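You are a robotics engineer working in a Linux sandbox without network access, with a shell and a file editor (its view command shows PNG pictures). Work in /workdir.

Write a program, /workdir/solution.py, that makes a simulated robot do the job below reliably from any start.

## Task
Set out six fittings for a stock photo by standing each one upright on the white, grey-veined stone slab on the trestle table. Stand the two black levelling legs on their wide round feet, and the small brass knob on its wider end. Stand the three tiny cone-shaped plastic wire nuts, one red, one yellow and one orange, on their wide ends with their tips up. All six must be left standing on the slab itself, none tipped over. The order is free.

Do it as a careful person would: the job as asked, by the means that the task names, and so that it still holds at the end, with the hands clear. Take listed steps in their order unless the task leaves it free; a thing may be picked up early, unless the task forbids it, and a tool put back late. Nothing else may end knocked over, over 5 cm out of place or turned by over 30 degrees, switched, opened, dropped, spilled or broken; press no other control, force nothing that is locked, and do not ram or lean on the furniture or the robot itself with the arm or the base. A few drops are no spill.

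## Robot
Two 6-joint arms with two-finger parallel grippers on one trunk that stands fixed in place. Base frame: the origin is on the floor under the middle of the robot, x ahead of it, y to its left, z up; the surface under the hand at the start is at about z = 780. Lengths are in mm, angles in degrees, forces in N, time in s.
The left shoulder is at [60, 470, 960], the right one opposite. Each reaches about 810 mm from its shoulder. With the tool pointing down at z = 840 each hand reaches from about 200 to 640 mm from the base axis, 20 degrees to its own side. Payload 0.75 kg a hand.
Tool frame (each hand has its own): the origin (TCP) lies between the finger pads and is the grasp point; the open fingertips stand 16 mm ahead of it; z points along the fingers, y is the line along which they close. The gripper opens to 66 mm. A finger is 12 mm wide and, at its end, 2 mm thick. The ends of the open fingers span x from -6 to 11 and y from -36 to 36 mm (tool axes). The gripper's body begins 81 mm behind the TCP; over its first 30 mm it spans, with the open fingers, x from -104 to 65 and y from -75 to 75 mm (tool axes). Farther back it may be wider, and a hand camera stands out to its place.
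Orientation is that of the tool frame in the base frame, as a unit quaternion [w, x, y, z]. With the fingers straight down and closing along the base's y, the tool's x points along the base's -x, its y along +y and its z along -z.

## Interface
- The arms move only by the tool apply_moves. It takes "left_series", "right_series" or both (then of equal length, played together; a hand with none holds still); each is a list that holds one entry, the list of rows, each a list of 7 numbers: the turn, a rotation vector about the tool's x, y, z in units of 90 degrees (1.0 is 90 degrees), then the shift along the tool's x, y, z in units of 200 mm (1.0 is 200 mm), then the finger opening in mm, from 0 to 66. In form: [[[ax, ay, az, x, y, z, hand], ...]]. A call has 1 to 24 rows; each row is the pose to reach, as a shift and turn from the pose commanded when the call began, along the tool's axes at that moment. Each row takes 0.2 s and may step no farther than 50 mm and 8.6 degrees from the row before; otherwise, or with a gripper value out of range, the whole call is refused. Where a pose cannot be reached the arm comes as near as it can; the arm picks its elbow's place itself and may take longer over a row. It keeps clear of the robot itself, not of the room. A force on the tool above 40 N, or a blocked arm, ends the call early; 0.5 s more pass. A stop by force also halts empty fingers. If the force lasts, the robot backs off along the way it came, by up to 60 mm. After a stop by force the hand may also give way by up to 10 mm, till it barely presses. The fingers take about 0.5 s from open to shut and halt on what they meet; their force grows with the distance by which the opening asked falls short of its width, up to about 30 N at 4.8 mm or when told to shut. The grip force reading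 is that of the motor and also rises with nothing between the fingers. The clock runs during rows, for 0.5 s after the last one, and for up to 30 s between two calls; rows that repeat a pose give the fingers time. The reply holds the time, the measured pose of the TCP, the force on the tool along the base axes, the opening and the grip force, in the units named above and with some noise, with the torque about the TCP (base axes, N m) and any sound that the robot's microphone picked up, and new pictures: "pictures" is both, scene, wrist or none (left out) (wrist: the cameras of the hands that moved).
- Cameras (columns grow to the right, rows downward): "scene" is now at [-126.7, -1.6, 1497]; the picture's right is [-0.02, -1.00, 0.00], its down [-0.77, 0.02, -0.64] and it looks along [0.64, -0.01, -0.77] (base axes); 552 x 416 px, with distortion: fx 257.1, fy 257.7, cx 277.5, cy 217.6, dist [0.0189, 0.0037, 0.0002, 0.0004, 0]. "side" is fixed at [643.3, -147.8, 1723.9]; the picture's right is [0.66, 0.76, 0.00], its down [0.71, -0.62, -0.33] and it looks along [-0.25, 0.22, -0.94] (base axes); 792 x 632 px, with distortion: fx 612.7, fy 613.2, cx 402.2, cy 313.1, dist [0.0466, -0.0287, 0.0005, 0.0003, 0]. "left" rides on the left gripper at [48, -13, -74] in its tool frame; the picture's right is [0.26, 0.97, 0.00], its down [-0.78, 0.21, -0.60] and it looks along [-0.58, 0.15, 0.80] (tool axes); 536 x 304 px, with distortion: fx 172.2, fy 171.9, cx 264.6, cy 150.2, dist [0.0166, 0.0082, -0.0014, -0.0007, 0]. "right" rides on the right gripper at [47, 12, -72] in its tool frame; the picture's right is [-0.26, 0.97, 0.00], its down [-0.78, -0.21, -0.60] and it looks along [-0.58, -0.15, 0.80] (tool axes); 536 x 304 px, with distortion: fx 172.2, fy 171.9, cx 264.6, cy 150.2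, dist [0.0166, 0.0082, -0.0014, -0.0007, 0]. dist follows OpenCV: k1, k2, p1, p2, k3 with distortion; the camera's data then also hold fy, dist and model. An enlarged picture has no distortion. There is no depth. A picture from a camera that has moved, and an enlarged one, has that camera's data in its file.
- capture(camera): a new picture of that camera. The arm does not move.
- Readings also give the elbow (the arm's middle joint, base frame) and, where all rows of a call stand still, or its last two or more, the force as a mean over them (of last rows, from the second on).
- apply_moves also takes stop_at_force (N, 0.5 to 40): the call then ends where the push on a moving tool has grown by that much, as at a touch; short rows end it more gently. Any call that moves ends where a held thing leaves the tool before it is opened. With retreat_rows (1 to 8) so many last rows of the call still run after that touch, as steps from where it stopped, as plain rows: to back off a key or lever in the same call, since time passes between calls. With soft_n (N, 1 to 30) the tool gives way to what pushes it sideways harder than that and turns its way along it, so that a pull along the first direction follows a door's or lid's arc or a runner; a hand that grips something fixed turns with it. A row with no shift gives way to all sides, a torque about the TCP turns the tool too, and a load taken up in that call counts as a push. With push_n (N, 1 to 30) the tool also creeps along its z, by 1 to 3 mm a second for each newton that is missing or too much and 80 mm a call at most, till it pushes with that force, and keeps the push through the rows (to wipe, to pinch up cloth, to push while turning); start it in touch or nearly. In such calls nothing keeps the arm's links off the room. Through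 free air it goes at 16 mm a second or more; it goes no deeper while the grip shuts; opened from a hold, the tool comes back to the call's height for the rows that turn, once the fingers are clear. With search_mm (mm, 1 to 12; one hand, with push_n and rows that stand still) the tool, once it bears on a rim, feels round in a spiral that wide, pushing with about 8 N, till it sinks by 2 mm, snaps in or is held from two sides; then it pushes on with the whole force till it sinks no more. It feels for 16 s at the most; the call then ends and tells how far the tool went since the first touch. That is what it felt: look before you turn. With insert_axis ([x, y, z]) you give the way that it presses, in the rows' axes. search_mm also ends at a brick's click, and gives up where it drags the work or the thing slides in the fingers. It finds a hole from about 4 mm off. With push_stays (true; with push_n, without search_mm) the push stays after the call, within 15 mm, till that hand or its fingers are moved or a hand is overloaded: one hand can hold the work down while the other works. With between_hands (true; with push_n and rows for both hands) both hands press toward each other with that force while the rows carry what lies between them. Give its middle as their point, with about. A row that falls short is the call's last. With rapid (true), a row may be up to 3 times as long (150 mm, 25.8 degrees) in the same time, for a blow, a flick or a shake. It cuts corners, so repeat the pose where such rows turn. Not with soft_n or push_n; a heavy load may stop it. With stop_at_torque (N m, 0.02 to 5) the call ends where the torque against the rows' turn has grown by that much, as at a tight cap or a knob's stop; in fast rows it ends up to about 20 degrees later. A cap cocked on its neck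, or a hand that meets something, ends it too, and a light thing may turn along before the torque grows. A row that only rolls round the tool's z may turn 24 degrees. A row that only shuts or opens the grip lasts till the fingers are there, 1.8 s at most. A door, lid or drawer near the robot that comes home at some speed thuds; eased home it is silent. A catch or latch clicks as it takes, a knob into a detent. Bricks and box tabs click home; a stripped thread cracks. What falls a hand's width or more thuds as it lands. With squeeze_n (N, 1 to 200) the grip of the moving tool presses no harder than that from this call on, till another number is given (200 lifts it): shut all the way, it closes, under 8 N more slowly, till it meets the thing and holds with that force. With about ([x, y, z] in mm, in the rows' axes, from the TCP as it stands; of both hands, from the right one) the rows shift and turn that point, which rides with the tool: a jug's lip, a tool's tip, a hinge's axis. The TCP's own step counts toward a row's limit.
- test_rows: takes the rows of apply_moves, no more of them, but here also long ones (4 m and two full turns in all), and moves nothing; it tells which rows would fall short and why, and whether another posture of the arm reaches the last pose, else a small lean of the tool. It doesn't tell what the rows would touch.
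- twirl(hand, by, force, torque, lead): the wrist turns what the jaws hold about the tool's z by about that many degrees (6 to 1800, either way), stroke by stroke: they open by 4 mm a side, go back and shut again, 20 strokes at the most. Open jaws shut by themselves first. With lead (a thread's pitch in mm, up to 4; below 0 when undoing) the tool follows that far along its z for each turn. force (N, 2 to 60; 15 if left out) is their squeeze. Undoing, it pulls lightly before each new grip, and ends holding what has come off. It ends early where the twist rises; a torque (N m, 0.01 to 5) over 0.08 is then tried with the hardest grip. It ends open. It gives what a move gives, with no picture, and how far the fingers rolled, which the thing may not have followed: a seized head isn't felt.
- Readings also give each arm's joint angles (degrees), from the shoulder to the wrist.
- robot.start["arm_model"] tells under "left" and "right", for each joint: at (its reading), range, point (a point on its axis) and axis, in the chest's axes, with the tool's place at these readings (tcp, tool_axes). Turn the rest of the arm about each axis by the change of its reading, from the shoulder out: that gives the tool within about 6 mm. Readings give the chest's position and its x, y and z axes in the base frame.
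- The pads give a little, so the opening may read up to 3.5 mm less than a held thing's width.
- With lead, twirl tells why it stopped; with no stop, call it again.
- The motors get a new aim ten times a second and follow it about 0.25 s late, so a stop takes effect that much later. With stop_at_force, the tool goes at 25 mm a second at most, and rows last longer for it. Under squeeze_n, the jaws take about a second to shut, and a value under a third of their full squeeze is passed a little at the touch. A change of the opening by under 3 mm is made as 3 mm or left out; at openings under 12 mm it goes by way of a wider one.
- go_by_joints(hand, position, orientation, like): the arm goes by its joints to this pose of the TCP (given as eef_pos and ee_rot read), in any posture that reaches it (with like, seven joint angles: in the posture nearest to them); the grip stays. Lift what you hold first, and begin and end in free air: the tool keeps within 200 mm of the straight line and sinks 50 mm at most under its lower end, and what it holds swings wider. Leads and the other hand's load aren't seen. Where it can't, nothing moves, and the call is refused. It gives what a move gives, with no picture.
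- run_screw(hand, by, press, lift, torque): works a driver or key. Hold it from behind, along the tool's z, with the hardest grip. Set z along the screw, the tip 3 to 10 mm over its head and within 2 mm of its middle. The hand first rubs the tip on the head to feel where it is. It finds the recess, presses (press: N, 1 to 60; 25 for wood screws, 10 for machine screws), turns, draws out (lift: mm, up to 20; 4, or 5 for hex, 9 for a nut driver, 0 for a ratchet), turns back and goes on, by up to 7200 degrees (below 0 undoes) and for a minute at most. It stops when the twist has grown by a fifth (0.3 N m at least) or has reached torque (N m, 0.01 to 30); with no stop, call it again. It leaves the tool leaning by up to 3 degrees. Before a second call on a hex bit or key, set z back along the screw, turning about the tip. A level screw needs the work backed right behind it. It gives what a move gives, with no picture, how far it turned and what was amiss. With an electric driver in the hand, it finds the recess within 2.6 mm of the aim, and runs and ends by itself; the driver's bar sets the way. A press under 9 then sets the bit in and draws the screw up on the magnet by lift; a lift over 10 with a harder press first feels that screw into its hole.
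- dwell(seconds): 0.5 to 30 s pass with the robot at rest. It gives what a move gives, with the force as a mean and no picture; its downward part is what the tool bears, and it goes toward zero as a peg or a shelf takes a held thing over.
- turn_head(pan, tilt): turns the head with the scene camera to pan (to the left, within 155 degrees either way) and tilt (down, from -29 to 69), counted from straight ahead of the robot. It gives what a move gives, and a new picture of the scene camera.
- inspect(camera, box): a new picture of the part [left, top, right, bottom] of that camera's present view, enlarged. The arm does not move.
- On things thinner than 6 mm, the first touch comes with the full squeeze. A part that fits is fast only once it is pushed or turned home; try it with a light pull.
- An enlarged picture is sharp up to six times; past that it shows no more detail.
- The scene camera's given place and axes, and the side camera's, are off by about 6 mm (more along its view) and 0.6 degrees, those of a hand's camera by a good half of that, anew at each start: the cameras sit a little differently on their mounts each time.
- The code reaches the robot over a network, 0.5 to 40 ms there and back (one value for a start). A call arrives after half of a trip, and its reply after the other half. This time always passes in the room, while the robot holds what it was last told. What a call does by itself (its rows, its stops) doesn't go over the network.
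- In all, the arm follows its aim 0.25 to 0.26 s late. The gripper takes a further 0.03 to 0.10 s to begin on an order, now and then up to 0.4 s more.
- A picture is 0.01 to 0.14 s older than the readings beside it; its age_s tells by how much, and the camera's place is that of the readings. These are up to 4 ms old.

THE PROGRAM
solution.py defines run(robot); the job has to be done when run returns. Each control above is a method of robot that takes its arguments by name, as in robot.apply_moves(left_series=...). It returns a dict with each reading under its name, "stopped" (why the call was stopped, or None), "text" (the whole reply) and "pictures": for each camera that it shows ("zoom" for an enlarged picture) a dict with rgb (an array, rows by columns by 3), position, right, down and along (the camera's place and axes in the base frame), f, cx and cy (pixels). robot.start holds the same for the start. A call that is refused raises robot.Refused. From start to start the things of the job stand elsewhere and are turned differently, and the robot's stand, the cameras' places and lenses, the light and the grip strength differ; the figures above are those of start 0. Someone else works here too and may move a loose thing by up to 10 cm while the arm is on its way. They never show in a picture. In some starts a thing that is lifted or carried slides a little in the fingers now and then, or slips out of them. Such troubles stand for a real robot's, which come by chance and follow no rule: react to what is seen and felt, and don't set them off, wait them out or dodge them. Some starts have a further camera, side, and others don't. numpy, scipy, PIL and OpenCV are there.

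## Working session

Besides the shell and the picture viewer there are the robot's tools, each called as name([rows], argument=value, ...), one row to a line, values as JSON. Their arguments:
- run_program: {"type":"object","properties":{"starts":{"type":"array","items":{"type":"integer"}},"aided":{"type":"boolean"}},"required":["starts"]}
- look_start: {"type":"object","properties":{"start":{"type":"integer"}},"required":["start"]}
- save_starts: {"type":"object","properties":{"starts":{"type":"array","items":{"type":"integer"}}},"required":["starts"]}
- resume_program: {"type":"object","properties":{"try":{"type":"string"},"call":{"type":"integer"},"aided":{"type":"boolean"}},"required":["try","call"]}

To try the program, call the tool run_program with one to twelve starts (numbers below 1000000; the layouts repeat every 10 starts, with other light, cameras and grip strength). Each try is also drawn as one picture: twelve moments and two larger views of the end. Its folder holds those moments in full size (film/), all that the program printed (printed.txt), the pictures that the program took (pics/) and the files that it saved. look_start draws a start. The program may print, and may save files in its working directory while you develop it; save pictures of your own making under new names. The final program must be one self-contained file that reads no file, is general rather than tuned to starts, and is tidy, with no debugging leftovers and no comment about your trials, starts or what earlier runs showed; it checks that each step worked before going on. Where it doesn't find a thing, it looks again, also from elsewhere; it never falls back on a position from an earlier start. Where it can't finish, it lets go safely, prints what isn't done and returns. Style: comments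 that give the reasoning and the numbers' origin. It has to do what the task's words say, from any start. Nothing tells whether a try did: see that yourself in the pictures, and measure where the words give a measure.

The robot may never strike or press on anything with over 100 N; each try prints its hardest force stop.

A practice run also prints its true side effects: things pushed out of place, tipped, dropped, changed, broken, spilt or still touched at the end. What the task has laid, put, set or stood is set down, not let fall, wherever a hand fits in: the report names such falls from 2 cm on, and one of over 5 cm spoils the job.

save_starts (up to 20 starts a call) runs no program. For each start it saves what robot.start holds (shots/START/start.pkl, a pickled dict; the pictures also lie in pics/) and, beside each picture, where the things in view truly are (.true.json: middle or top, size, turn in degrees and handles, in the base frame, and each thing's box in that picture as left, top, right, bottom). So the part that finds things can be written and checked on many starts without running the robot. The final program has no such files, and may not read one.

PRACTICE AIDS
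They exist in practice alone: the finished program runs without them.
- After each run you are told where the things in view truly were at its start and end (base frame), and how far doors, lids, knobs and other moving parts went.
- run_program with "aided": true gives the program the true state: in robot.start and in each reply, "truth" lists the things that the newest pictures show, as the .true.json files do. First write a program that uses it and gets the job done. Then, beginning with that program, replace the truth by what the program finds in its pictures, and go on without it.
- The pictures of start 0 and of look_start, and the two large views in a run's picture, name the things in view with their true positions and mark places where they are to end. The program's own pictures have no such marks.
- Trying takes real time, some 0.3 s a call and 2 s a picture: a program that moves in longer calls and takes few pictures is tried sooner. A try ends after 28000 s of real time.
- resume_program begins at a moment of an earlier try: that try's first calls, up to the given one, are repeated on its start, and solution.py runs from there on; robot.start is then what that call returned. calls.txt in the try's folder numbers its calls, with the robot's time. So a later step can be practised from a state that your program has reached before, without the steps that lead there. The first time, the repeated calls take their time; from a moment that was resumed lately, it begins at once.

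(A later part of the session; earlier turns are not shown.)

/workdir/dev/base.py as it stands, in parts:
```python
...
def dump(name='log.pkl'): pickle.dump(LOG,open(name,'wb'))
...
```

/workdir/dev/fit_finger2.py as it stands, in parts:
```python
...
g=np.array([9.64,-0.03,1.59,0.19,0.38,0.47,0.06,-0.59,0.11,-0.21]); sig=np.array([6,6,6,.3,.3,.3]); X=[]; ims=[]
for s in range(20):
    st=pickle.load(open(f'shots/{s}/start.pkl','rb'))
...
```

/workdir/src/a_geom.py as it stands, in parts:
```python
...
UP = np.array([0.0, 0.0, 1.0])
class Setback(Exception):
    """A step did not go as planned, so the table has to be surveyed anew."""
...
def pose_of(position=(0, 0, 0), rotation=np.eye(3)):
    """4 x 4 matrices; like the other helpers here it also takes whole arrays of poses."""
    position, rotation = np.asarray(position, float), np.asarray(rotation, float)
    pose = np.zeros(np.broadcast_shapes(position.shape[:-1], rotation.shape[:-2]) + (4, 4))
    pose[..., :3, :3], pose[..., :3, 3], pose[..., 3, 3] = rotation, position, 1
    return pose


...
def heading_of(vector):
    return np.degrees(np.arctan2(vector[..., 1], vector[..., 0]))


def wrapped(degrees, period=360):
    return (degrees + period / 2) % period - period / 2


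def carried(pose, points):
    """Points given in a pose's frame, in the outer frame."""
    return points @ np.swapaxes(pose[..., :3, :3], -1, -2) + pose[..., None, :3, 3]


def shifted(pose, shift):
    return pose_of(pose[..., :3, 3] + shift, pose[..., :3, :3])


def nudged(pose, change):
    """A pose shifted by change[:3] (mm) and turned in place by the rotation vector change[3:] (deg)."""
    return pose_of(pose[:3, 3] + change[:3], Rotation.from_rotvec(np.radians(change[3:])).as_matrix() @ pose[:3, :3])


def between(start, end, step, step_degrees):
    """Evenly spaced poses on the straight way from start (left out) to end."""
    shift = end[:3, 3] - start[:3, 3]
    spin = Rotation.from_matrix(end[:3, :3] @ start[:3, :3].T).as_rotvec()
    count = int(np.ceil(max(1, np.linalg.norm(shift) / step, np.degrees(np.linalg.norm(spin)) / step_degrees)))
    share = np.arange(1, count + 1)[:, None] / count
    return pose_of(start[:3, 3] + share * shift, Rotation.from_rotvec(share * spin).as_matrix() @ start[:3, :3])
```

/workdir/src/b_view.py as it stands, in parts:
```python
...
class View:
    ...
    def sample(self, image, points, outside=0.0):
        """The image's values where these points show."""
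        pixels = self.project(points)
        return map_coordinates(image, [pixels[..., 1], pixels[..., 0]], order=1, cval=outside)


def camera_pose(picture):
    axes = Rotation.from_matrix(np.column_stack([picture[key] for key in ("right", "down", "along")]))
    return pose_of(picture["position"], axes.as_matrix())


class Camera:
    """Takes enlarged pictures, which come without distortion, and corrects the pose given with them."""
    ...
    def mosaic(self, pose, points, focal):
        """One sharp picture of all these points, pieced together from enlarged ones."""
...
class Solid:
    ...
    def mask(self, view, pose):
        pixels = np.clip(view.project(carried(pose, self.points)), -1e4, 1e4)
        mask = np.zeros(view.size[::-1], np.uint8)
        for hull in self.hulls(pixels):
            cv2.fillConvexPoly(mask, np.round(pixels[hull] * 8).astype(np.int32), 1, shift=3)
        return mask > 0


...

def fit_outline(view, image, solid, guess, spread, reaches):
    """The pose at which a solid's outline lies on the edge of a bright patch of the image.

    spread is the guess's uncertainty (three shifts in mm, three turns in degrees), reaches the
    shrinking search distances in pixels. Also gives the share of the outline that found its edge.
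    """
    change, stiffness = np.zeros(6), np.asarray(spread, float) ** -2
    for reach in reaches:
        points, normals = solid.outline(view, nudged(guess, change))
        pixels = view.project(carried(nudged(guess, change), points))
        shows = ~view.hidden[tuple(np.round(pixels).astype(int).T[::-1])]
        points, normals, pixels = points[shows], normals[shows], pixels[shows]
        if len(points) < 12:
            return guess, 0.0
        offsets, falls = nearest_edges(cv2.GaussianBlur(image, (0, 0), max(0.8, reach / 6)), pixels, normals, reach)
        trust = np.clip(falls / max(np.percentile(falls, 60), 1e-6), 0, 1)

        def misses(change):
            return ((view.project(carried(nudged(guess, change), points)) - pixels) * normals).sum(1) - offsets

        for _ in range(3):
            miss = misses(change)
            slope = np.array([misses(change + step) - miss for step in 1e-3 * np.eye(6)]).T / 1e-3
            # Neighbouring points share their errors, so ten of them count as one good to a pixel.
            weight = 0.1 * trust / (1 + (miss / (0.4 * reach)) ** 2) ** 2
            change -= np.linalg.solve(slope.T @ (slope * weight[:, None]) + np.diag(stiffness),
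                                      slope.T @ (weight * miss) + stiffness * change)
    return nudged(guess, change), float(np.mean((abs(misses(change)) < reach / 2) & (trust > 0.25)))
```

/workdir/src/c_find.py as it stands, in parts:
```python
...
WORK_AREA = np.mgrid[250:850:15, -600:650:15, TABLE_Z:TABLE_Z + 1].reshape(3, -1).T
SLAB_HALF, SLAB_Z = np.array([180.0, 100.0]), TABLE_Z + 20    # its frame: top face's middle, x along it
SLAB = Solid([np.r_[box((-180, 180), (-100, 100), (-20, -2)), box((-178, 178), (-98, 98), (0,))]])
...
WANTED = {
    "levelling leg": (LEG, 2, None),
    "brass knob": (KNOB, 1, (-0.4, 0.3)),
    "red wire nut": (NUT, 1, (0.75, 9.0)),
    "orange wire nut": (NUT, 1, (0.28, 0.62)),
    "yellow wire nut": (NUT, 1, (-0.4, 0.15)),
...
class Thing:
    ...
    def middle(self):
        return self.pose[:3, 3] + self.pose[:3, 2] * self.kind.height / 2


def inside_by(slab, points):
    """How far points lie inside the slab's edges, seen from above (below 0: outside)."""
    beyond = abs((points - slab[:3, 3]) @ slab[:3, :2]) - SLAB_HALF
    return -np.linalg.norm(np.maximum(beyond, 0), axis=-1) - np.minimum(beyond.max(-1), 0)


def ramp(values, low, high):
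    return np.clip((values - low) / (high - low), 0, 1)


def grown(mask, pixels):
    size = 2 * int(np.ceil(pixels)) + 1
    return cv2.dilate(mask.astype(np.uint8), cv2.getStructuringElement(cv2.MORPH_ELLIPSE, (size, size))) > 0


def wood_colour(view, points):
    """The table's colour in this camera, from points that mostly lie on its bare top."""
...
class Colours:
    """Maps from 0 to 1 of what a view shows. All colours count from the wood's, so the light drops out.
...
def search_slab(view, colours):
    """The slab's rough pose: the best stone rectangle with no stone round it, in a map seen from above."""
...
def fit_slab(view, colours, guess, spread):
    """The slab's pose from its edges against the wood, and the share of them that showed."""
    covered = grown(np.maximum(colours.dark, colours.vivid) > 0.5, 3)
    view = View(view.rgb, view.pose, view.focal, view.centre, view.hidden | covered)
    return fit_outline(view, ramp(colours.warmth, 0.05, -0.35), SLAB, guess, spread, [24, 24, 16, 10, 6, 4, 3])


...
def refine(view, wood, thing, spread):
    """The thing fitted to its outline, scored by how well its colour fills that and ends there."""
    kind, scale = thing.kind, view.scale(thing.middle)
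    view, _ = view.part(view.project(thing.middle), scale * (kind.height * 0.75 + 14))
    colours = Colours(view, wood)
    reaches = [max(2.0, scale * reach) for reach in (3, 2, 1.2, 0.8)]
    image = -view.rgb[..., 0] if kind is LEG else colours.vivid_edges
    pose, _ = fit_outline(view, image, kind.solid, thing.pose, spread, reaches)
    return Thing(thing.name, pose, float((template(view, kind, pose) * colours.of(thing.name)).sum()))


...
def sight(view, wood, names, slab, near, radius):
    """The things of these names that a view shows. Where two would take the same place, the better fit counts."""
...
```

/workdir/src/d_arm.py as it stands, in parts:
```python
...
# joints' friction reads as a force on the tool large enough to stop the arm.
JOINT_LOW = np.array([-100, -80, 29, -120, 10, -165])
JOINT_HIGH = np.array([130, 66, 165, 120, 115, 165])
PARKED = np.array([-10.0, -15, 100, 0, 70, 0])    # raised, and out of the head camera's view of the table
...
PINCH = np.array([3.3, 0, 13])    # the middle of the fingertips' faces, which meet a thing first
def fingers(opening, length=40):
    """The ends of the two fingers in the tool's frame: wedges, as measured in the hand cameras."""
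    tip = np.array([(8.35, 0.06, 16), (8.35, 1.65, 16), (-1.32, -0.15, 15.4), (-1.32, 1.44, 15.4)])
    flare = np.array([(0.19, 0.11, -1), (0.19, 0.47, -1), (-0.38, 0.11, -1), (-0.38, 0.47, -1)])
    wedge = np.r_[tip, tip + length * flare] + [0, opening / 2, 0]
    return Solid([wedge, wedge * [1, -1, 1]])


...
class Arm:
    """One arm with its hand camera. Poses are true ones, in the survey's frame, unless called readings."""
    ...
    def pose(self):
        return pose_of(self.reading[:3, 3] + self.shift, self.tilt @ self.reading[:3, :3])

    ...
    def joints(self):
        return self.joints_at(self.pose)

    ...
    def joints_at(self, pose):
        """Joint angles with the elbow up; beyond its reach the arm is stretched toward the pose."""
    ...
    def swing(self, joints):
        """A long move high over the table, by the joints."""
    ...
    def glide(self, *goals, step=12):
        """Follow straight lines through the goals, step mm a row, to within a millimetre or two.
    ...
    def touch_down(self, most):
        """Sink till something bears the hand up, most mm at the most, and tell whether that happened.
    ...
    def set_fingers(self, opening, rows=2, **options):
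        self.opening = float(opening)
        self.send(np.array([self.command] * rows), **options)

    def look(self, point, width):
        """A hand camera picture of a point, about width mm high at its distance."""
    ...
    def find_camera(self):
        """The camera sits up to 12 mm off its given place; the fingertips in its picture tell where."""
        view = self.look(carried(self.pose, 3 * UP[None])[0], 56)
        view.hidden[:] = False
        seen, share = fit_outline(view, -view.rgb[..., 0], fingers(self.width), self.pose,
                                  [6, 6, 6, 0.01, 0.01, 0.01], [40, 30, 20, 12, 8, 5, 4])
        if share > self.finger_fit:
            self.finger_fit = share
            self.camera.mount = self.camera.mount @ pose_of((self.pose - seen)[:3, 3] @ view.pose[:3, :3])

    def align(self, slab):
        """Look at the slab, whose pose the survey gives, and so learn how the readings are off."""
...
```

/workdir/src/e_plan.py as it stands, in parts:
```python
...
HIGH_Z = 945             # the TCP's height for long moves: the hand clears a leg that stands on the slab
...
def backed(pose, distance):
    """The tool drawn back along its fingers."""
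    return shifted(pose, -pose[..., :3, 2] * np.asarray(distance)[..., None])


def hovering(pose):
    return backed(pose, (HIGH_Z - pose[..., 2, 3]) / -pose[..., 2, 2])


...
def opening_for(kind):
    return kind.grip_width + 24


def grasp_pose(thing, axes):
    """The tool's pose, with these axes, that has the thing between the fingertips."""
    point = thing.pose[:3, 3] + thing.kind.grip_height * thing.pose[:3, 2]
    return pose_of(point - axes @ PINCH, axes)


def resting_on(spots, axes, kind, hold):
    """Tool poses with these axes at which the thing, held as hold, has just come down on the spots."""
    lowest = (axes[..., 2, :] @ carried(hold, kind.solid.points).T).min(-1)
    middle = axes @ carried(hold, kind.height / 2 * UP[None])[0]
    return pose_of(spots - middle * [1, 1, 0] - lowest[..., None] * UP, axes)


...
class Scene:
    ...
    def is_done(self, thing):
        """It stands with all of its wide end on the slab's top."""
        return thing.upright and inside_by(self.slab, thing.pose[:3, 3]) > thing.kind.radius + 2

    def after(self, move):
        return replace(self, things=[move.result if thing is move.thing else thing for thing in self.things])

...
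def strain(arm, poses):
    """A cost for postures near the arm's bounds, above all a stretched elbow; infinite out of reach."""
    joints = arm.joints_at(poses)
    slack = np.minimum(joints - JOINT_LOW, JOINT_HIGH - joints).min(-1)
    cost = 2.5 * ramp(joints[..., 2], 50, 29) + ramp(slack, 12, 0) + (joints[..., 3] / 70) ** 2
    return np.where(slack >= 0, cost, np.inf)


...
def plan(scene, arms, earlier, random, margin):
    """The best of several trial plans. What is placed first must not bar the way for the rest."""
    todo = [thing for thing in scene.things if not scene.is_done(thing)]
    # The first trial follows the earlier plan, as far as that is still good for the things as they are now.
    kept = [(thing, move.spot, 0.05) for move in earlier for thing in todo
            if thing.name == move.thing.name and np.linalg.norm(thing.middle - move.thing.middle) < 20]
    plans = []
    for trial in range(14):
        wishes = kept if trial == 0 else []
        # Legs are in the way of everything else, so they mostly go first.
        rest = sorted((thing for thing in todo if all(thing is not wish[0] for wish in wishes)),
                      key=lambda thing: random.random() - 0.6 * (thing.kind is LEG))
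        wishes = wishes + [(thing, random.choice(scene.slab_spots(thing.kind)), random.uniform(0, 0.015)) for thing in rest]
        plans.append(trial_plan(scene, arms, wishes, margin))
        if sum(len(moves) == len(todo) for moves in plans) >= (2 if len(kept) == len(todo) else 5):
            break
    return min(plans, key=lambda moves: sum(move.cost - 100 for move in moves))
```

View /tmp/m.png

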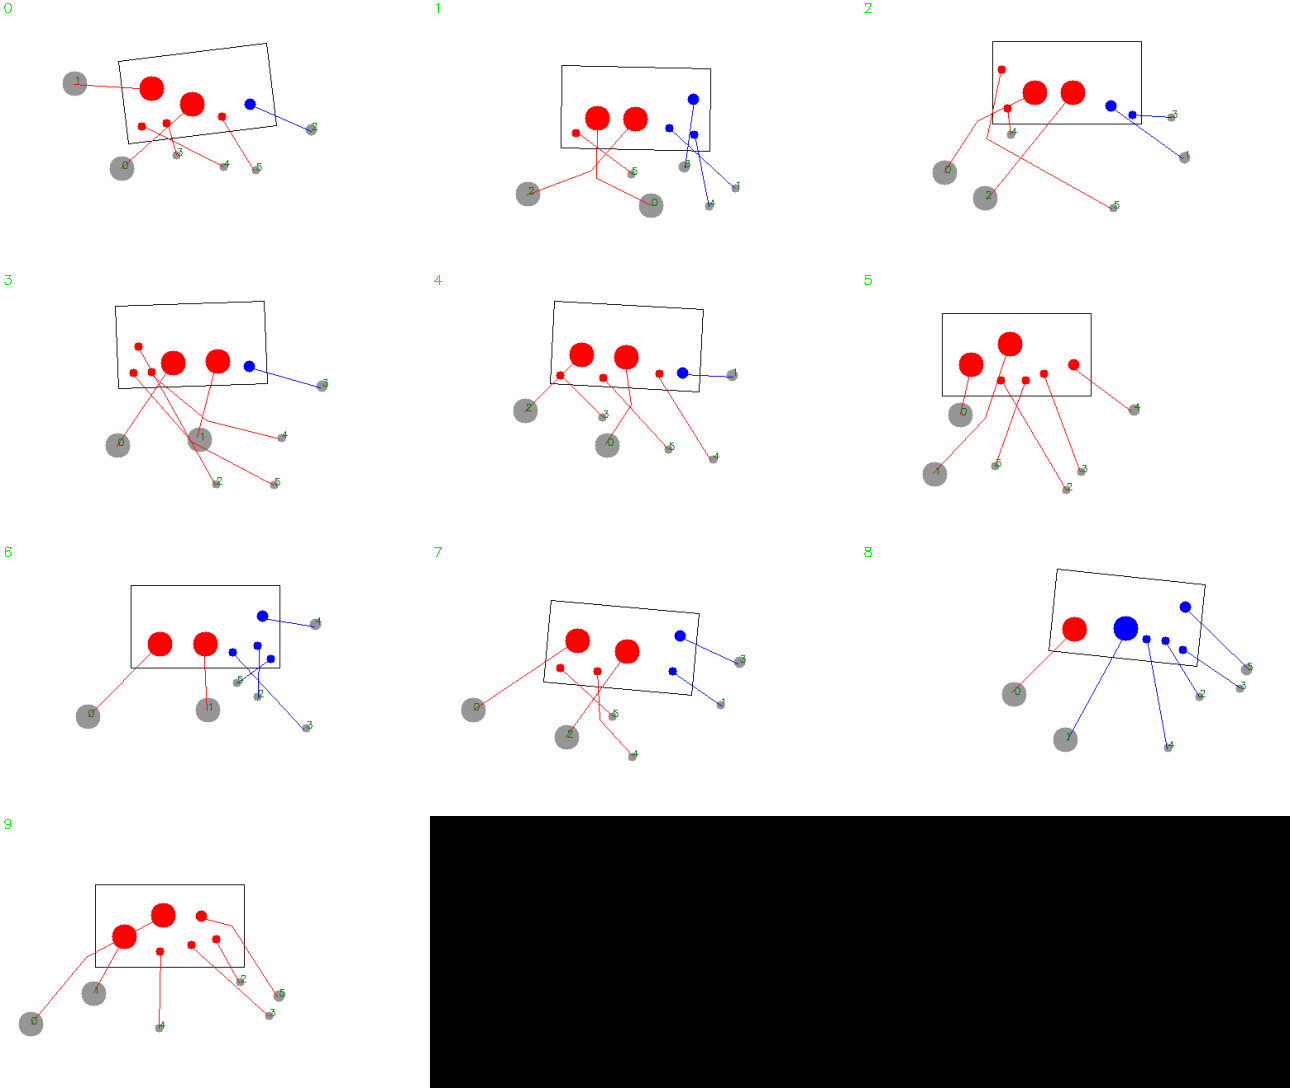

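```bash
cd /workdir; python3 - <<'EOF'
s=open('src/a_geom.py').read()
a=s.index('def nudged'); b=s.index('def between')
s=s[:a]+'''def nudged(pose, change, pivot):
    """A pose turned about a point by the rotation vector change[3:] (degrees) and shifted by change[:3]."""
    spin = Rotation.from_rotvec(np.radians(change[3:])).as_matrix()
    return pose_of(pivot + change[:3] - spin @ pivot, spin) @ pose


'''+s[b:]
open('src/a_geom.py','w').write(s)
s=open('src/b_view.py').read()
s=s.replace("def fit_outline(view, image, solid, guess, spread, reaches):","def fit_outline(view, image, solid, guess, pivot, spread, reaches):").replace("nudged(guess, change)","nudged(guess, change, pivot)")
s=s.replace("three turns in degrees)","three turns about pivot in degrees)")
open('src/b_view.py','w').write(s)
s=open('src/c_find.py').read()
s=s.replace("SLAB, guess, spread,","SLAB, guess, guess[:3, 3], spread,").replace("kind.solid, thing.pose, spread","kind.solid, thing.pose, thing.grip_point, spread")
s=s.replace('''self.kind.height / 2
''','''self.kind.height / 2

    @property
    def grip_point(self):
        return self.pose[:3, 3] + self.pose[:3, 2] * self.kind.grip_height
''',1)
open('src/c_find.py','w').write(s)
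s=open('src/d_arm.py').read()
s=s.replace("fingers(self.width), self.pose,\n","fingers(self.width), self.pose, self.pose[:3, 3],\n").replace("[-100, -80, 29,","[-100, -80, 35,")
open('src/d_arm.py','w').write(s)
s=open('src/e_plan.py').read()
s=s.replace('''    point = thing.pose[:3, 3] + thing.kind.grip_height * thing.pose[:3, 2]
    return pose_of(point - axes @ PINCH, axes)''','''    return pose_of(thing.grip_point - axes @ PINCH, axes)''').replace("ramp(joints[..., 2], 50, 29)","ramp(joints[..., 2], 55, 35)")
s=s.replace("range(14)","range(20)").replace("(2 if len(kept) == len(todo) else 5)","(4 if len(kept) == len(todo) else 12)")
open('src/e_plan.py','w').write(s)
EOF
cat > src/f_job.py <<'EOF'


# ---------------------------------------------------------------- the survey

class Head:
    def __init__(self, robot):
        self.robot, self.camera = robot, Camera(robot, "scene")
        self.pose, self.wood, self.levelled = None, None, False
        self.supports = []    # places known to have the table under them

    def turn(self, pan, tilt):
        self.pose = camera_pose(self.robot.turn_head(pan=pan, tilt=tilt)["pictures"]["scene"])

    def survey(self):
        # At a focal length of 1000 px a millimetre takes about a pixel, which shows a wire nut's shape.
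        view = self.camera.mosaic(self.pose, WORK_AREA, 1000)
        self.wood = wood_colour(view, WORK_AREA)
        colours = Colours(view, self.wood)
        slab = search_slab(view, colours)
        if slab is None:
            raise Setback("the slab does not show")
        seen, _ = fit_slab(view, colours, slab, [15, 15, 0.1, 0.01, 0.01, 3] if self.levelled else [15, 15, 15, 0.6, 0.6, 3])
        slab = pose_of(np.r_[seen[:2, 3], SLAB_Z], turn(2, heading_of(seen[:3, 0])))
        if not self.levelled:
            # The slab is level and of a known size, which takes most of the error out of the camera's pose.
            true = slab @ np.linalg.inv(seen) @ view.pose
            self.camera.mount, view.pose, self.levelled = np.linalg.inv(view.pose) @ true, true, True
        things = sight(view, self.wood, WANTED, slab, WORK_AREA.mean(0), 750)
        return Scene(slab, things, *self.rest_of_table(view, colours, slab, things), view.pose[:3, 3])

    def rest_of_table(self, view, colours, slab, things):
        """Balls round the dark tools on the table, and the bare spots between the slab and the fittings."""
        self.supports += [thing.middle for thing in things] + list(carried(slab, SLAB.points))
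        known = np.any([SLAB.mask(view, slab)] + [thing.kind.solid.mask(view, thing.pose) for thing in things], axis=0)
        known = view.sample(grown(known, 5).astype(np.float32), WORK_AREA) > 0
        wood = view.sample(colours.wood, WORK_AREA) > 0.5
        dark = view.sample(cv2.erode(view.rgb[..., 0], np.ones((3, 3))), WORK_AREA, 255) < 0.45 * self.wood[0]
        hull = cv2.convexHull(np.array(self.supports, np.float32)[:, :2].copy())
        depth = np.array([cv2.pointPolygonTest(hull, (x, y), True) for x, y, _ in WORK_AREA])
        clutter = WORK_AREA[dark & ~known & (depth > -150) & (WORK_AREA[:, 0] > hull[:, 0, 0].min() - 15)]
        taken = WORK_AREA[~wood & ~known]
        bare = (depth > 0) & (inside_by(slab, WORK_AREA) < -50) & (cdist(WORK_AREA, taken).min(1, initial=999) > 50)
        # Nothing that lies on this table is over 60 mm high near the fittings.
        return np.c_[clutter + 38 * UP, np.full(len(clutter), 22)], WORK_AREA[bare]


# ---------------------------------------------------------------- moving one thing

def close_view(arm, thing):
    return arm.look(thing.middle, 1.1 * thing.kind.height + 50)


def find_again(arm, scene, thing):
    """The thing as the hand camera sees it, near where it should be."""
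    seen = sight(close_view(arm, thing), arm.wood, [thing.name], scene.slab, thing.middle, thing.kind.height / 2 + 30)
    seen = [other for other in seen if np.linalg.norm(other.middle - thing.middle) < 22 and other.upright == thing.upright]
    if not seen:
        raise Setback(f"the {thing.name} is not as it was")
    return seen[0]


def follow(arm, thing):
    """The thing's pose brought up to date from nearer by."""
    seen = refine(close_view(arm, thing), arm.wood, thing, [4, 4, 3, 1, 1, 10])
    if seen.score < 0.5:
        raise Setback(f"the {thing.name} is no longer before the fingers")
    return seen


def take(scene, move):
    """Go in along the fingers, correcting the aim by the hand camera, and grip. Gives the thing as last seen."""
    arm, kind, axes = move.arm, move.thing.kind, move.grasp[:3, :3]
    arm.swing(arm.joints_at(hovering(move.grasp)))
    arm.set_fingers(opening_for(kind))
    thing = find_again(arm, scene, move.thing)
    for distance in (50, 16, 0, 0, 0):
        arm.glide(backed(grasp_pose(thing, axes), distance), step=12 if distance > 20 else 5)
        thing = follow(arm, thing)
        miss = (grasp_pose(thing, axes) - arm.pose)[:3, 3]
        if distance == 0 and np.linalg.norm(miss) < 1.6:
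            break
    if np.linalg.norm(miss) > 3.5:
        raise Setback(f"the fingers do not get round the {thing.name}")
    arm.set_fingers(0, rows=6, squeeze_n=15)
    if arm.width < 0.5 * kind.grip_width:
        raise Setback(f"the fingers missed the {thing.name}")
    return thing


def check_hold(arm, name, hold):
    """The held thing's pose in the tool's frame, as it is now."""
    thing = Thing(name, arm.pose @ hold)
    if arm.width < 0.4 * thing.kind.grip_width:
        raise Setback(f"the {name} has slipped out of the fingers")
    view = close_view(arm, thing)
    for _ in range(2):
        thing = refine(view, arm.wood, thing, [4, 4, 4, 8, 8, 25])
    return np.linalg.inv(arm.pose) @ thing.pose


def carry_out(scene, move):
    arm, kind, name = move.arm, move.thing.kind, move.thing.name
    thing = take(scene, move)
    hold = np.linalg.inv(arm.pose) @ thing.pose
    arm.glide(shifted(arm.pose, (move.way[0] - move.grasp)[:3, 3]), step=6)
    hold = check_hold(arm, name, hold)
    arm.glide(*move.way[1:])
    hold = check_hold(arm, name, hold)
    place = resting_on(move.spot, move.place[:3, :3], kind, hold)
    arm.glide(shifted(place, 9 * UP), step=4)
    arm.touch_down(22)
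    hold = check_hold(arm, name, hold)
    thing = Thing(name, arm.pose @ hold)
    arm.set_fingers(arm.width + 5)
    arm.set_fingers(opening_for(kind))
    arm.glide(backed(arm.pose, 40), step=5)
    arm.glide(hovering(arm.pose))
    find_again(arm, scene, thing)


def withdraw(arm):
    """Let go, draw back along the fingers and park."""
    if arm.pose[2, 3] < HIGH_Z - 10:
        if arm.opening < 30:
            arm.touch_down(50)
            arm.set_fingers(50)
        arm.glide(hovering(arm.pose))
    arm.swing(PARKED)


def run(robot):
    arms, head = [Arm(robot, "left"), Arm(robot, "right")], Head(robot)
    random, moves = np.random.default_rng(1), []
    for arm in arms:
        arm.find_camera()
        arm.swing(PARKED)
    head.turn(0, 48)
    scene = head.survey()
    for arm in arms:
        arm.align(scene.slab)
        arm.swing(PARKED)
    for _ in range(10):
        scene = head.survey()
        moves = plan(scene, arms, moves, random, 12)
        if not moves:
            break
        move = moves.pop(0)
        try:
            carry_out(scene, move)
        except Setback as setback:
            print(setback)
        withdraw(move.arm)
EOF
cat > dev/hooks.py <<'EOF'


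# ======== development hooks (not part of the final program) ========
import pickle, sys, traceback, builtins
_LOG=[]; _TXT=[]; _S={'t':0,'n':0,'truth':None}
def _say(*a):
    _TXT.append('[%d|%.0fs] '%(_S['n'],_S['t'])+' '.join(str(x) for x in a))
def print(*a):
    _say('PRINT',*a); builtins.print(*[str(x)[:110] for x in a])
def _r(x,n=1): return np.round(np.asarray(x,float),n).tolist()
def _pack(v): return (np.clip(v.rgb,0,255).astype(np.uint8),v.pose.copy(),v.focal,v.centre,v.hidden.copy())
def _tilt(p): return round(float(np.degrees(np.arccos(np.clip(p[2,2],-1,1)))),1)
def _true(name,near):
    T=[t for t in _S['truth'] or [] if name.split()[0] in t['name'].split()[:1] and 'size' in t and name.split()[-1] in t['name']]
    if not T: return ''
    t=min(T,key=lambda t:np.linalg.norm(np.array(t['centre'])-near)); return 'TRUE %s yaw %s tilt %s z %s'%(t['centre'],t['yaw'],t.get('tilt'),t.get('foot_top_z'))
class _Robot:
    def __init__(s,r): s._r=r; s.start=r.start; s.Refused=r.Refused
    def __getattr__(s,k):
        f=getattr(s._r,k)
        def g(**kw):
            rep=f(**kw); _S['n']+=1; _S['t']=rep.get('t',_S['t'])
            if 'truth' in rep and k=='inspect': _S['truth']=rep['truth']
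            if k!='inspect': _LOG.append(dict(k='call',n=_S['n'],f=k,kw=kw,rep={a:b for a,b in rep.items() if a not in('pictures','truth')}))
            if rep.get('stopped'): _say('STOPPED',rep['stopped'])
            for l in rep.get('text','').split('\n'):
                if 'sound' in l or 'hear' in l: _say('SOUND',l[:200])
            return rep
        return g
def _wrap(owner,name,after):
    f=owner[name] if isinstance(owner,dict) else getattr(owner,name)
    def g(*a,**k):
        r=f(*a,**k); after(r,*a,**k); return r
    if isinstance(owner,dict): owner[name]=g
    else: setattr(owner,name,g)
_G=globals()
def _look(v,arm,*a): _S['view']=v; _LOG.append(dict(k='look',n=_S['n'],side=arm.side,view=_pack(v),pose=arm.pose,width=arm.width,wood=arm.wood,truth=_S['truth'],fits=[])); _S['last']=_LOG[-1]
_wrap(Arm,'look',_look)
def _mos(v,*a): _S['view']=v; _LOG.append(dict(k='mosaic',n=_S['n'],fits=[])); _S['last']=_LOG[-1]
_wrap(Camera,'mosaic',_mos)
def _fit(tag,t): _S['last']['fits'].append((tag,t.name,t.pose,t.score))
def _surv(sc,head,*a):
    _S['last'].update(view=_pack(_S['view']),wood=head.wood,slab=sc.slab,clutter=sc.clutter,bare=sc.bare)
    for t in sc.things: _fit('survey',t)
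    _say('SURVEY slab',_r(sc.slab[:2,3],0),' '.join('%s%s%s(%d,%d)%.2f'%(t.name[:3],'' if t.upright else '-LYING','*' if sc.is_done(t) else '',*t.middle[:2],t.score) for t in sc.things))
_wrap(Head,'survey',_surv)
_wrap(Arm,'align',lambda r,a,s:_say('ALIGN',a.side,_r(a.shift),_r(np.degrees(Rotation.from_matrix(a.tilt).as_rotvec())),'mount',_r(a.camera.mount[:3,3]),round(a.finger_fit,2)))
def _fa(t,arm,scene,old): _fit('again',t); _say('  again',_r(t.middle-old.middle),'%.2f'%t.score,'tilt',_tilt(t.pose),_true(t.name,t.middle))
_wrap(_G,'find_again',_fa)
def _fo(t,arm,old):
    _fit('follow',t); h=np.linalg.inv(arm.pose)
    _say('  follow',_r(t.middle-old.middle),'%.2f'%t.score,'miss',_r(carried(h,t.grip_point[None])[0]-PINCH),'z %.1f'%t.pose[2,3],'wing %d'%wrapped(heading_of(t.pose[:3,0])-heading_of(arm.pose[:3,1]),180))
_wrap(_G,'follow',_fo)
def _ch(h,arm,name,old):
    t=Thing(name,arm.pose@h); sc=refine(_S['view'],arm.wood,t,[.01]*6).score; t.score=sc; _fit('hold',t); g=np.array([[0,0,t.kind.grip_height]])
    _say('  hold w %.1f'%arm.width,'%.2f'%sc,'grip',_r(carried(h,g)[0]-PINCH),'tilt',_tilt(t.pose),'low %.1f'%carried(t.pose,t.kind.solid.points)[:,2].min(),'F',arm.reply[arm.side+'_contact_force'],_true(name,t.middle))
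_wrap(_G,'check_hold',_ch)
_wrap(Arm,'touch_down',lambda r,a,*x,**k:_say('  touch',r,'z %.1f'%a.pose[2,3]))
_wrap(Arm,'set_fingers',lambda r,a,o,*x,**k:_say('  fingers %.0f -> %.1f'%(o,a.width),a.reply[a.side+'_gripper_force']))
_co=carry_out
def carry_out(scene,move,*a):
    _say('MOVE',move.thing.name,move.arm.side,'lean %.0f/%.0f'%(180-_tilt(move.grasp),180-_tilt(move.place)),'from',_r(move.thing.middle[:2],0),'to',_r(move.spot,0),'q',_r(move.arm.joints_at(move.grasp),0),_r(move.arm.joints_at(move.place),0),'way',len(move.way))
    return _co(scene,move,*a)
_run=run
def run(robot):
    try: _run(_Robot(robot))
    finally:
        open('log.txt','w').write('\n'.join(_TXT)+'\n'); pickle.dump(_LOG,open('log.pkl','wb'))
EOF
cat > dev/build.sh <<'EOF'
cd /workdir; cat src/*.py dev/hooks.py > solution.py; python3 -c "import solution"
EOF
sh dev/build.sh; df -h /workdir | tail -1
```

```text
/dev/vda        252G  1.9G   80G   3% /
```

run_program(starts=[0], aided=true)

```text
start 0: the program ran to its end; ended at 313 s after 313 calls; force stops 0; side effects: wire parts nut o3 on the floor; wire parts nut o3 was dropped, not set down; picture: runs/008_start0/film.png
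truly, at the start (base frame, mm): levelling leg middle [432.0, 266.0, 825.0], turned 84.0 degrees; quartz sample slab middle [613.0, 82.0, 790.0], turned -83.0 degrees; levelling leg middle [638.0, 380.0, 825.0], turned -98.0 degrees; brass cabinet knob middle [525.0, -192.0, 794.0], turned -102.0 degrees; red wire nut middle [463.0, 133.0, 792.0], turned 146.0 degrees; yellow wire nut middle [435.0, 20.0, 792.0], turned -162.0 degrees; orange wire nut middle [427.0, -58.0, 792.0], turned 23.0 degrees; magazine slide middle [390.0, 569.0, 816.0], slid to 0.0 (shut 0.0, open 125.0); safety nose middle [519.0, 536.0, 810.0], slid to -0.0 (shut 0.0, open 6.0); strip of brads middle [419.0, 570.0, 810.0], turned 90.0 degrees; magazine catch middle [324.0, 581.0, 816.0], turned to -0.0 degrees (shut 0.0, open 90.0); nailer magazine middle [410.0, 569.0, 795.0], slid to -0.0 (shut 0.0, open 0.0)
truly, at the end (base frame, mm): levelling leg middle [586.0, 108.0, 845.0], turned 85.0 degrees; quartz sample slab middle [613.0, 82.0, 790.0], turned -83.0 degrees; levelling leg middle [622.0, 207.0, 845.0], turned -112.0 degrees; brass cabinet knob middle [582.0, -42.0, 814.0], turned -74.0 degrees; red wire nut middle [539.0, 172.0, 812.0], turned 148.0 degrees; yellow wire nut middle [533.0, 215.0, 812.0], turned -119.0 degrees; orange wire nut middle [300.0, -357.0, 12.0], turned 5.0 degrees; magazine slide middle [390.0, 569.0, 816.0], slid to 0.0 (shut 0.0, open 125.0); strip of brads middle [419.0, 570.0, 810.0], turned 90.0 degrees; magazine catch middle [324.0, 581.0, 816.0], turned to -0.0 degrees (shut 0.0, open 90.0); air hose coupler middle [348.0, 700.0, 854.0], turned -90.0 degrees; air coupler lock sleeve middle [348.0, 700.0, 853.0], turned to 0.0 degrees (shut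 0.0, open 60.0); nailer magazine middle [410.0, 569.0, 795.0], slid to -0.0 (shut 0.0, open 0.0); safety nose middle [519.0, 536.0, 810.0], slid to -0.0 (shut 0.0, open 6.0); nailer trigger middle [466.0, 660.0, 809.0], slid to -0.0 (shut 0.0, open 6.0); brad nailer middle [439.0, 638.0, 808.0], turned -90.0 degrees
truly, parts that move: magazine slide slides from 0 (shut) to 125 (open) mm: 0 at the start, 0 to 0 on the way, 0 at the end; safety nose slides from 0 (shut) to 6 (open) mm: -0 at the start, -0 to -0 on the way, -0 at the end; magazine catch turns from 0 (shut) to 90 (open) degrees: -0 at the start, -0 to -0 on the way, -0 at the end; nailer magazine slides from 0 (shut) to 0 (open) mm: -0 at the start, -0 to -0 on the way, -0 at the end; air coupler lock sleeve turns from 0 (shut) to 60 (open) degrees: 0 at the start, 0 to 0 on the way, 0 at the end; nailer trigger slides from 0 (shut) to 6 (open) mm: -0 at the start, -0 to -0 on the way, -0 at the end; orbit sander battery latch turns from 0 (shut) to 22 (open) degrees: 0 at the start, 0 to 0 on the way, 0 at the end; orbit sander switch turns from -25 (shut) to 25 (open) degrees: -25 at the start, -25 to -25 on the way, -25 at the end
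the red wire nut is not as it was
the brass knob is not as it was
the brass knob is not as it was
the orange wire nut is not as it was
the brass knob is not as it was
the brass knob is not as it was
```

```bash
cd /workdir && ls && wc -l src/*.py dev/*.py && cat src/a_geom.py src/b_view.py
```

```text
dev
mont.py
pics
runs
shots
solution.py
src
start0
summ.py
   74 src/a_geom.py
  180 src/b_view.py
  237 src/c_find.py
  199 src/d_arm.py
  239 src/e_plan.py
  152 src/f_job.py
   88 dev/base.py
   23 dev/collect1.py
   20 dev/collect2.py
   40 dev/fit_finger.py
   19 dev/fit_finger2.py
   57 dev/fit_obj.py
   68 dev/hooks.py
   14 dev/lib.py
   17 dev/mont.py
   16 dev/t_find.py
   22 dev/t_plan.py
   16 dev/t_slab.py
    8 dev/t_tilt.py
   10 dev/truth.py
   61 dev/vis0.py
 1560 total
"""Stand two levelling legs, a brass knob and three wire nuts upright on the stone slab."""
from dataclasses import dataclass, replace

import cv2
import numpy as np
from scipy.ndimage import map_coordinates
from scipy.spatial.distance import cdist
from scipy.spatial.transform import Rotation

TABLE_Z = 780.0
UP = np.array([0.0, 0.0, 1.0])


class Setback(Exception):
    """A step did not go as planned, so the table has to be surveyed anew."""


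# ---------------------------------------------------------------- poses

def pose_of(position=(0, 0, 0), rotation=np.eye(3)):
    """4 x 4 matrices; like the other helpers here it also takes whole arrays of poses."""
    position, rotation = np.asarray(position, float), np.asarray(rotation, float)
    pose = np.zeros(np.broadcast_shapes(position.shape[:-1], rotation.shape[:-2]) + (4, 4))
    pose[..., :3, :3], pose[..., :3, 3], pose[..., 3, 3] = rotation, position, 1
    return pose


def turn(axis, degrees):
    """Rotation matrices about coordinate axis 0, 1 or 2."""
    angle = np.radians(degrees)
    i, j = (axis + 1) % 3, (axis + 2) % 3
    matrix = np.zeros(np.shape(angle) + (3, 3))
    matrix[..., axis, axis] = 1
    matrix[..., i, i] = matrix[..., j, j] = np.cos(angle)
    matrix[..., j, i] = np.sin(angle)
    matrix[..., i, j] = -np.sin(angle)
    return matrix


def pointing(heading, lean):
    """Tool axes with the jaws level and the fingers leaning from straight down toward a heading."""
    return turn(2, heading) @ turn(1, 180 - np.asarray(lean))


def heading_of(vector):
    return np.degrees(np.arctan2(vector[..., 1], vector[..., 0]))


def wrapped(degrees, period=360):
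    return (degrees + period / 2) % period - period / 2


def carried(pose, points):
    """Points given in a pose's frame, in the outer frame."""
    return points @ np.swapaxes(pose[..., :3, :3], -1, -2) + pose[..., None, :3, 3]


def shifted(pose, shift):
    return pose_of(pose[..., :3, 3] + shift, pose[..., :3, :3])


def nudged(pose, change, pivot):
    """A pose turned about a point by the rotation vector change[3:] (degrees) and shifted by change[:3]."""
    spin = Rotation.from_rotvec(np.radians(change[3:])).as_matrix()
    return pose_of(pivot + change[:3] - spin @ pivot, spin) @ pose


def between(start, end, step, step_degrees):
    """Evenly spaced poses on the straight way from start (left out) to end."""
    shift = end[:3, 3] - start[:3, 3]
    spin = Rotation.from_matrix(end[:3, :3] @ start[:3, :3].T).as_rotvec()
    count = int(np.ceil(max(1, np.linalg.norm(shift) / step, np.degrees(np.linalg.norm(spin)) / step_degrees)))
    share = np.arange(1, count + 1)[:, None] / count
    return pose_of(start[:3, 3] + share * shift, Rotation.from_rotvec(share * spin).as_matrix() @ start[:3, :3])


# ---------------------------------------------------------------- pictures

class View:
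    """A picture without distortion, with its camera's pose (x right, y down, z along the view)."""

    def __init__(self, rgb, pose, focal, centre, hidden=None):
        self.rgb, self.pose, self.focal = rgb.astype(np.float32), pose, focal
        self.centre = np.asarray(centre, float)
        self.size = np.array(rgb.shape[1::-1])
        self.hidden = np.zeros(rgb.shape[:2], bool) if hidden is None else hidden    # behind the fingers

    def scale(self, point):
        """Pixels a millimetre at this point."""
        return self.focal / max((point - self.pose[:3, 3]) @ self.pose[:3, 2], 1.0)

    def part(self, pixel, half):
        """The square round a pixel as a view of its own, and the slices that cut it out."""
        low = np.clip(pixel - half, 0, self.size - 2).astype(int)
        high = np.clip(pixel + half, low + 2, self.size).astype(int)
        window = np.s_[low[1]:high[1], low[0]:high[0]]
        return View(self.rgb[window], self.pose, self.focal, self.centre - low, self.hidden[window]), window

    def project(self, points):
        local = (points - self.pose[:3, 3]) @ self.pose[:3, :3]
        return self.centre + self.focal * local[..., :2] / np.maximum(local[..., 2:], 1.0)

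    def on_level(self, pixels, z):
        """Where the rays through these pixels meet the height z."""
        flat = (np.asarray(pixels, float) - self.centre) / self.focal
        rays = np.concatenate([flat, np.ones_like(flat[..., :1])], -1) @ self.pose[:3, :3].T
        return self.pose[:3, 3] + rays * (z - self.pose[2, 3]) / np.minimum(rays[..., 2:], -1e-3)

    def sample(self, image, points, outside=0.0):
        """The image's values where these points show."""
        pixels = self.project(points)
        return map_coordinates(image, [pixels[..., 1], pixels[..., 0]], order=1, cval=outside)


def camera_pose(picture):
    axes = Rotation.from_matrix(np.column_stack([picture[key] for key in ("right", "down", "along")]))
    return pose_of(picture["position"], axes.as_matrix())


class Camera:
    """Takes enlarged pictures, which come without distortion, and corrects the pose given with them."""

    def __init__(self, robot, name):
        self.robot, self.name = robot, name
        first = robot.start["pictures"][name]
        self.size = np.array(first["rgb"].shape[1::-1])
        self.focal, self.centre = first["f"], np.array([first["cx"], first["cy"]])
        self.mount = np.eye(4)      # true pose in the frame of the given pose

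    def zoom(self, direction, factor):
        """A picture enlarged round a direction (in the camera's axes), or as near it as fits."""
        half = np.round(self.size / (2 * np.clip(factor, 1, 6)))
        pixel = self.centre + self.focal * direction[:2] / max(direction[2], 1e-3)
        pixel = np.clip(np.round(pixel), half, self.size - half)
        box = [int(value) for value in np.r_[pixel - half, pixel + half]]
        picture = self.robot.inspect(camera=self.name, box=box)["pictures"]["zoom"]
        return View(picture["rgb"], camera_pose(picture) @ self.mount, picture["f"], (picture["cx"], picture["cy"]))

    def mosaic(self, pose, points, focal):
        """One sharp picture of all these points, pieced together from enlarged ones."""
        local = carried(np.linalg.inv(pose), points)
        slopes = local[:, :2] / np.maximum(local[:, 2:], 1.0)
        low = np.maximum(slopes.min(0), (3 - self.centre) / self.focal)
        high = np.minimum(slopes.max(0), (self.size - 3 - self.centre) / self.focal)
        rgb = np.zeros((*((high - low) * focal).astype(int)[::-1], 3), np.float32)
        # The pieces overlap by a tenth, which takes up the lens's distortion.
        counts = np.ceil((high - low) * focal / (0.9 * self.size)).astype(int)
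        for cell in np.ndindex(*counts):
            middle = low + (high - low) * (np.array(cell) + 0.5) / counts
            piece = self.zoom(np.r_[middle, 1], focal / self.focal)
            (left, top), (right, bottom) = [np.array(rgb.shape[1::-1]) * (np.array(cell) + k) // counts for k in (0, 1)]
            scale = piece.focal / focal
            corner = piece.centre + piece.focal * low + scale * np.array([left, top])
            rgb[top:bottom, left:right] = cv2.warpAffine(
                piece.rgb, np.c_[scale * np.eye(2), corner], (int(right - left), int(bottom - top)),
                flags=cv2.INTER_LINEAR | cv2.WARP_INVERSE_MAP, borderMode=cv2.BORDER_REPLICATE)
        return View(rgb, piece.pose, focal, -low * focal)


# ---------------------------------------------------------------- fitting a known shape to its outline

class Solid:
    """A shape made of convex parts, each given by its corner points."""

    def __init__(self, parts):
        self.points = np.concatenate(parts).astype(float)
        self.parts = np.split(np.arange(len(self.points)), np.cumsum([len(part) for part in parts])[:-1])

    def hulls(self, pixels):
        return [part[cv2.convexHull(pixels[part].astype(np.float32), returnPoints=False)[:, 0]] for part in self.parts]

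    def outline(self, view, pose):
        """Points of the solid that lie on its outline in a view, with their outward normals there."""
        pixels = view.project(carried(pose, self.points))
        rims = []
        for hull in self.hulls(pixels):
            sides = pixels[np.roll(hull, -1)] - pixels[hull]
            lengths = np.linalg.norm(sides, axis=1) + 1e-9
            rims.append((hull, lengths, sides[:, ::-1] * [1, -1] / lengths[:, None]))
        step = np.clip(sum(rim[1].sum() for rim in rims) / 360, 1, 4)
        points, normals = [], []
        for hull, lengths, outward in rims:
            ends = np.cumsum(lengths)
            along = np.linspace(0, ends[-1], int(np.clip(ends[-1] / step, 4, 2000)), endpoint=False)
            side = np.searchsorted(ends, along, side="right")
            rest = ((ends[side] - along) / lengths[side])[:, None]
            local = self.points[hull[side]] * rest + self.points[np.roll(hull, -1)[side]] * (1 - rest)
            beside = view.project(carried(pose, local)) + 0.8 * outward[side]
            shows = ((beside > 3) & (beside < view.size - 4)).all(1)
            for other, _, other_outward in rims:
                shows &= (beside @ other_outward.T - (pixels[other] * other_outward).sum(1)).max(1) > 0
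            points.append(local[shows])
            normals.append(outward[side][shows])
        return np.concatenate(points), np.concatenate(normals)

    def mask(self, view, pose):
        pixels = np.clip(view.project(carried(pose, self.points)), -1e4, 1e4)
        mask = np.zeros(view.size[::-1], np.uint8)
        for hull in self.hulls(pixels):
            cv2.fillConvexPoly(mask, np.round(pixels[hull] * 8).astype(np.int32), 1, shift=3)
        return mask > 0


def box(x, y, z):
    return np.array([(a, b, c) for a in x for b in y for c in z], float)


def turned_parts(profile):
    """The cones between the (height, radius) pairs of a turned part."""
    ring = turn(2, np.arange(0, 360, 15))[:, :, 0]
    rings = [ring * radius + UP * height for height, radius in profile]
    return [np.concatenate(pair) for pair in zip(rings, rings[1:])]


def nearest_edges(image, pixels, normals, reach):
    """Offset and steepness of the strongest fall of the image along each normal, near ones favoured."""
    offsets = np.arange(-reach - 1, reach + 1.01, 0.5)
    at = pixels[:, None] + offsets[:, None] * normals[:, None]
    values = map_coordinates(image, [at[..., 1], at[..., 0]], order=1, mode="nearest")
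    falls, offsets = (values[:, :-4] - values[:, 4:]) / 2, offsets[2:-2]
    best = np.clip(np.argmax(falls * np.exp(-0.5 * (offsets / reach) ** 2), 1), 1, len(offsets) - 2)
    before, peak, after = (falls[np.arange(len(best)), best + k] for k in (-1, 0, 1))
    vertex = 0.5 * (before - after) / np.minimum(before - 2 * peak + after, -1e-6)
    return offsets[best] + 0.5 * np.clip(vertex, -1, 1), peak


def fit_outline(view, image, solid, guess, pivot, spread, reaches):
    """The pose at which a solid's outline lies on the edge of a bright patch of the image.

    spread is the guess's uncertainty (three shifts in mm, three turns about pivot in degrees), reaches the
    shrinking search distances in pixels. Also gives the share of the outline that found its edge.
    """
    change, stiffness = np.zeros(6), np.asarray(spread, float) ** -2
    for reach in reaches:
        points, normals = solid.outline(view, nudged(guess, change, pivot))
        pixels = view.project(carried(nudged(guess, change, pivot), points))
        shows = ~view.hidden[tuple(np.round(pixels).astype(int).T[::-1])]
        points, normals, pixels = points[shows], normals[shows], pixels[shows]
        if len(points) < 12:
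            return guess, 0.0
        offsets, falls = nearest_edges(cv2.GaussianBlur(image, (0, 0), max(0.8, reach / 6)), pixels, normals, reach)
        trust = np.clip(falls / max(np.percentile(falls, 60), 1e-6), 0, 1)

        def misses(change):
            return ((view.project(carried(nudged(guess, change, pivot), points)) - pixels) * normals).sum(1) - offsets

        for _ in range(3):
            miss = misses(change)
            slope = np.array([misses(change + step) - miss for step in 1e-3 * np.eye(6)]).T / 1e-3
            # Neighbouring points share their errors, so ten of them count as one good to a pixel.
            weight = 0.1 * trust / (1 + (miss / (0.4 * reach)) ** 2) ** 2
            change -= np.linalg.solve(slope.T @ (slope * weight[:, None]) + np.diag(stiffness),
                                      slope.T @ (weight * miss) + stiffness * change)
    return nudged(guess, change, pivot), float(np.mean((abs(misses(change)) < reach / 2) & (trust > 0.25)))
```

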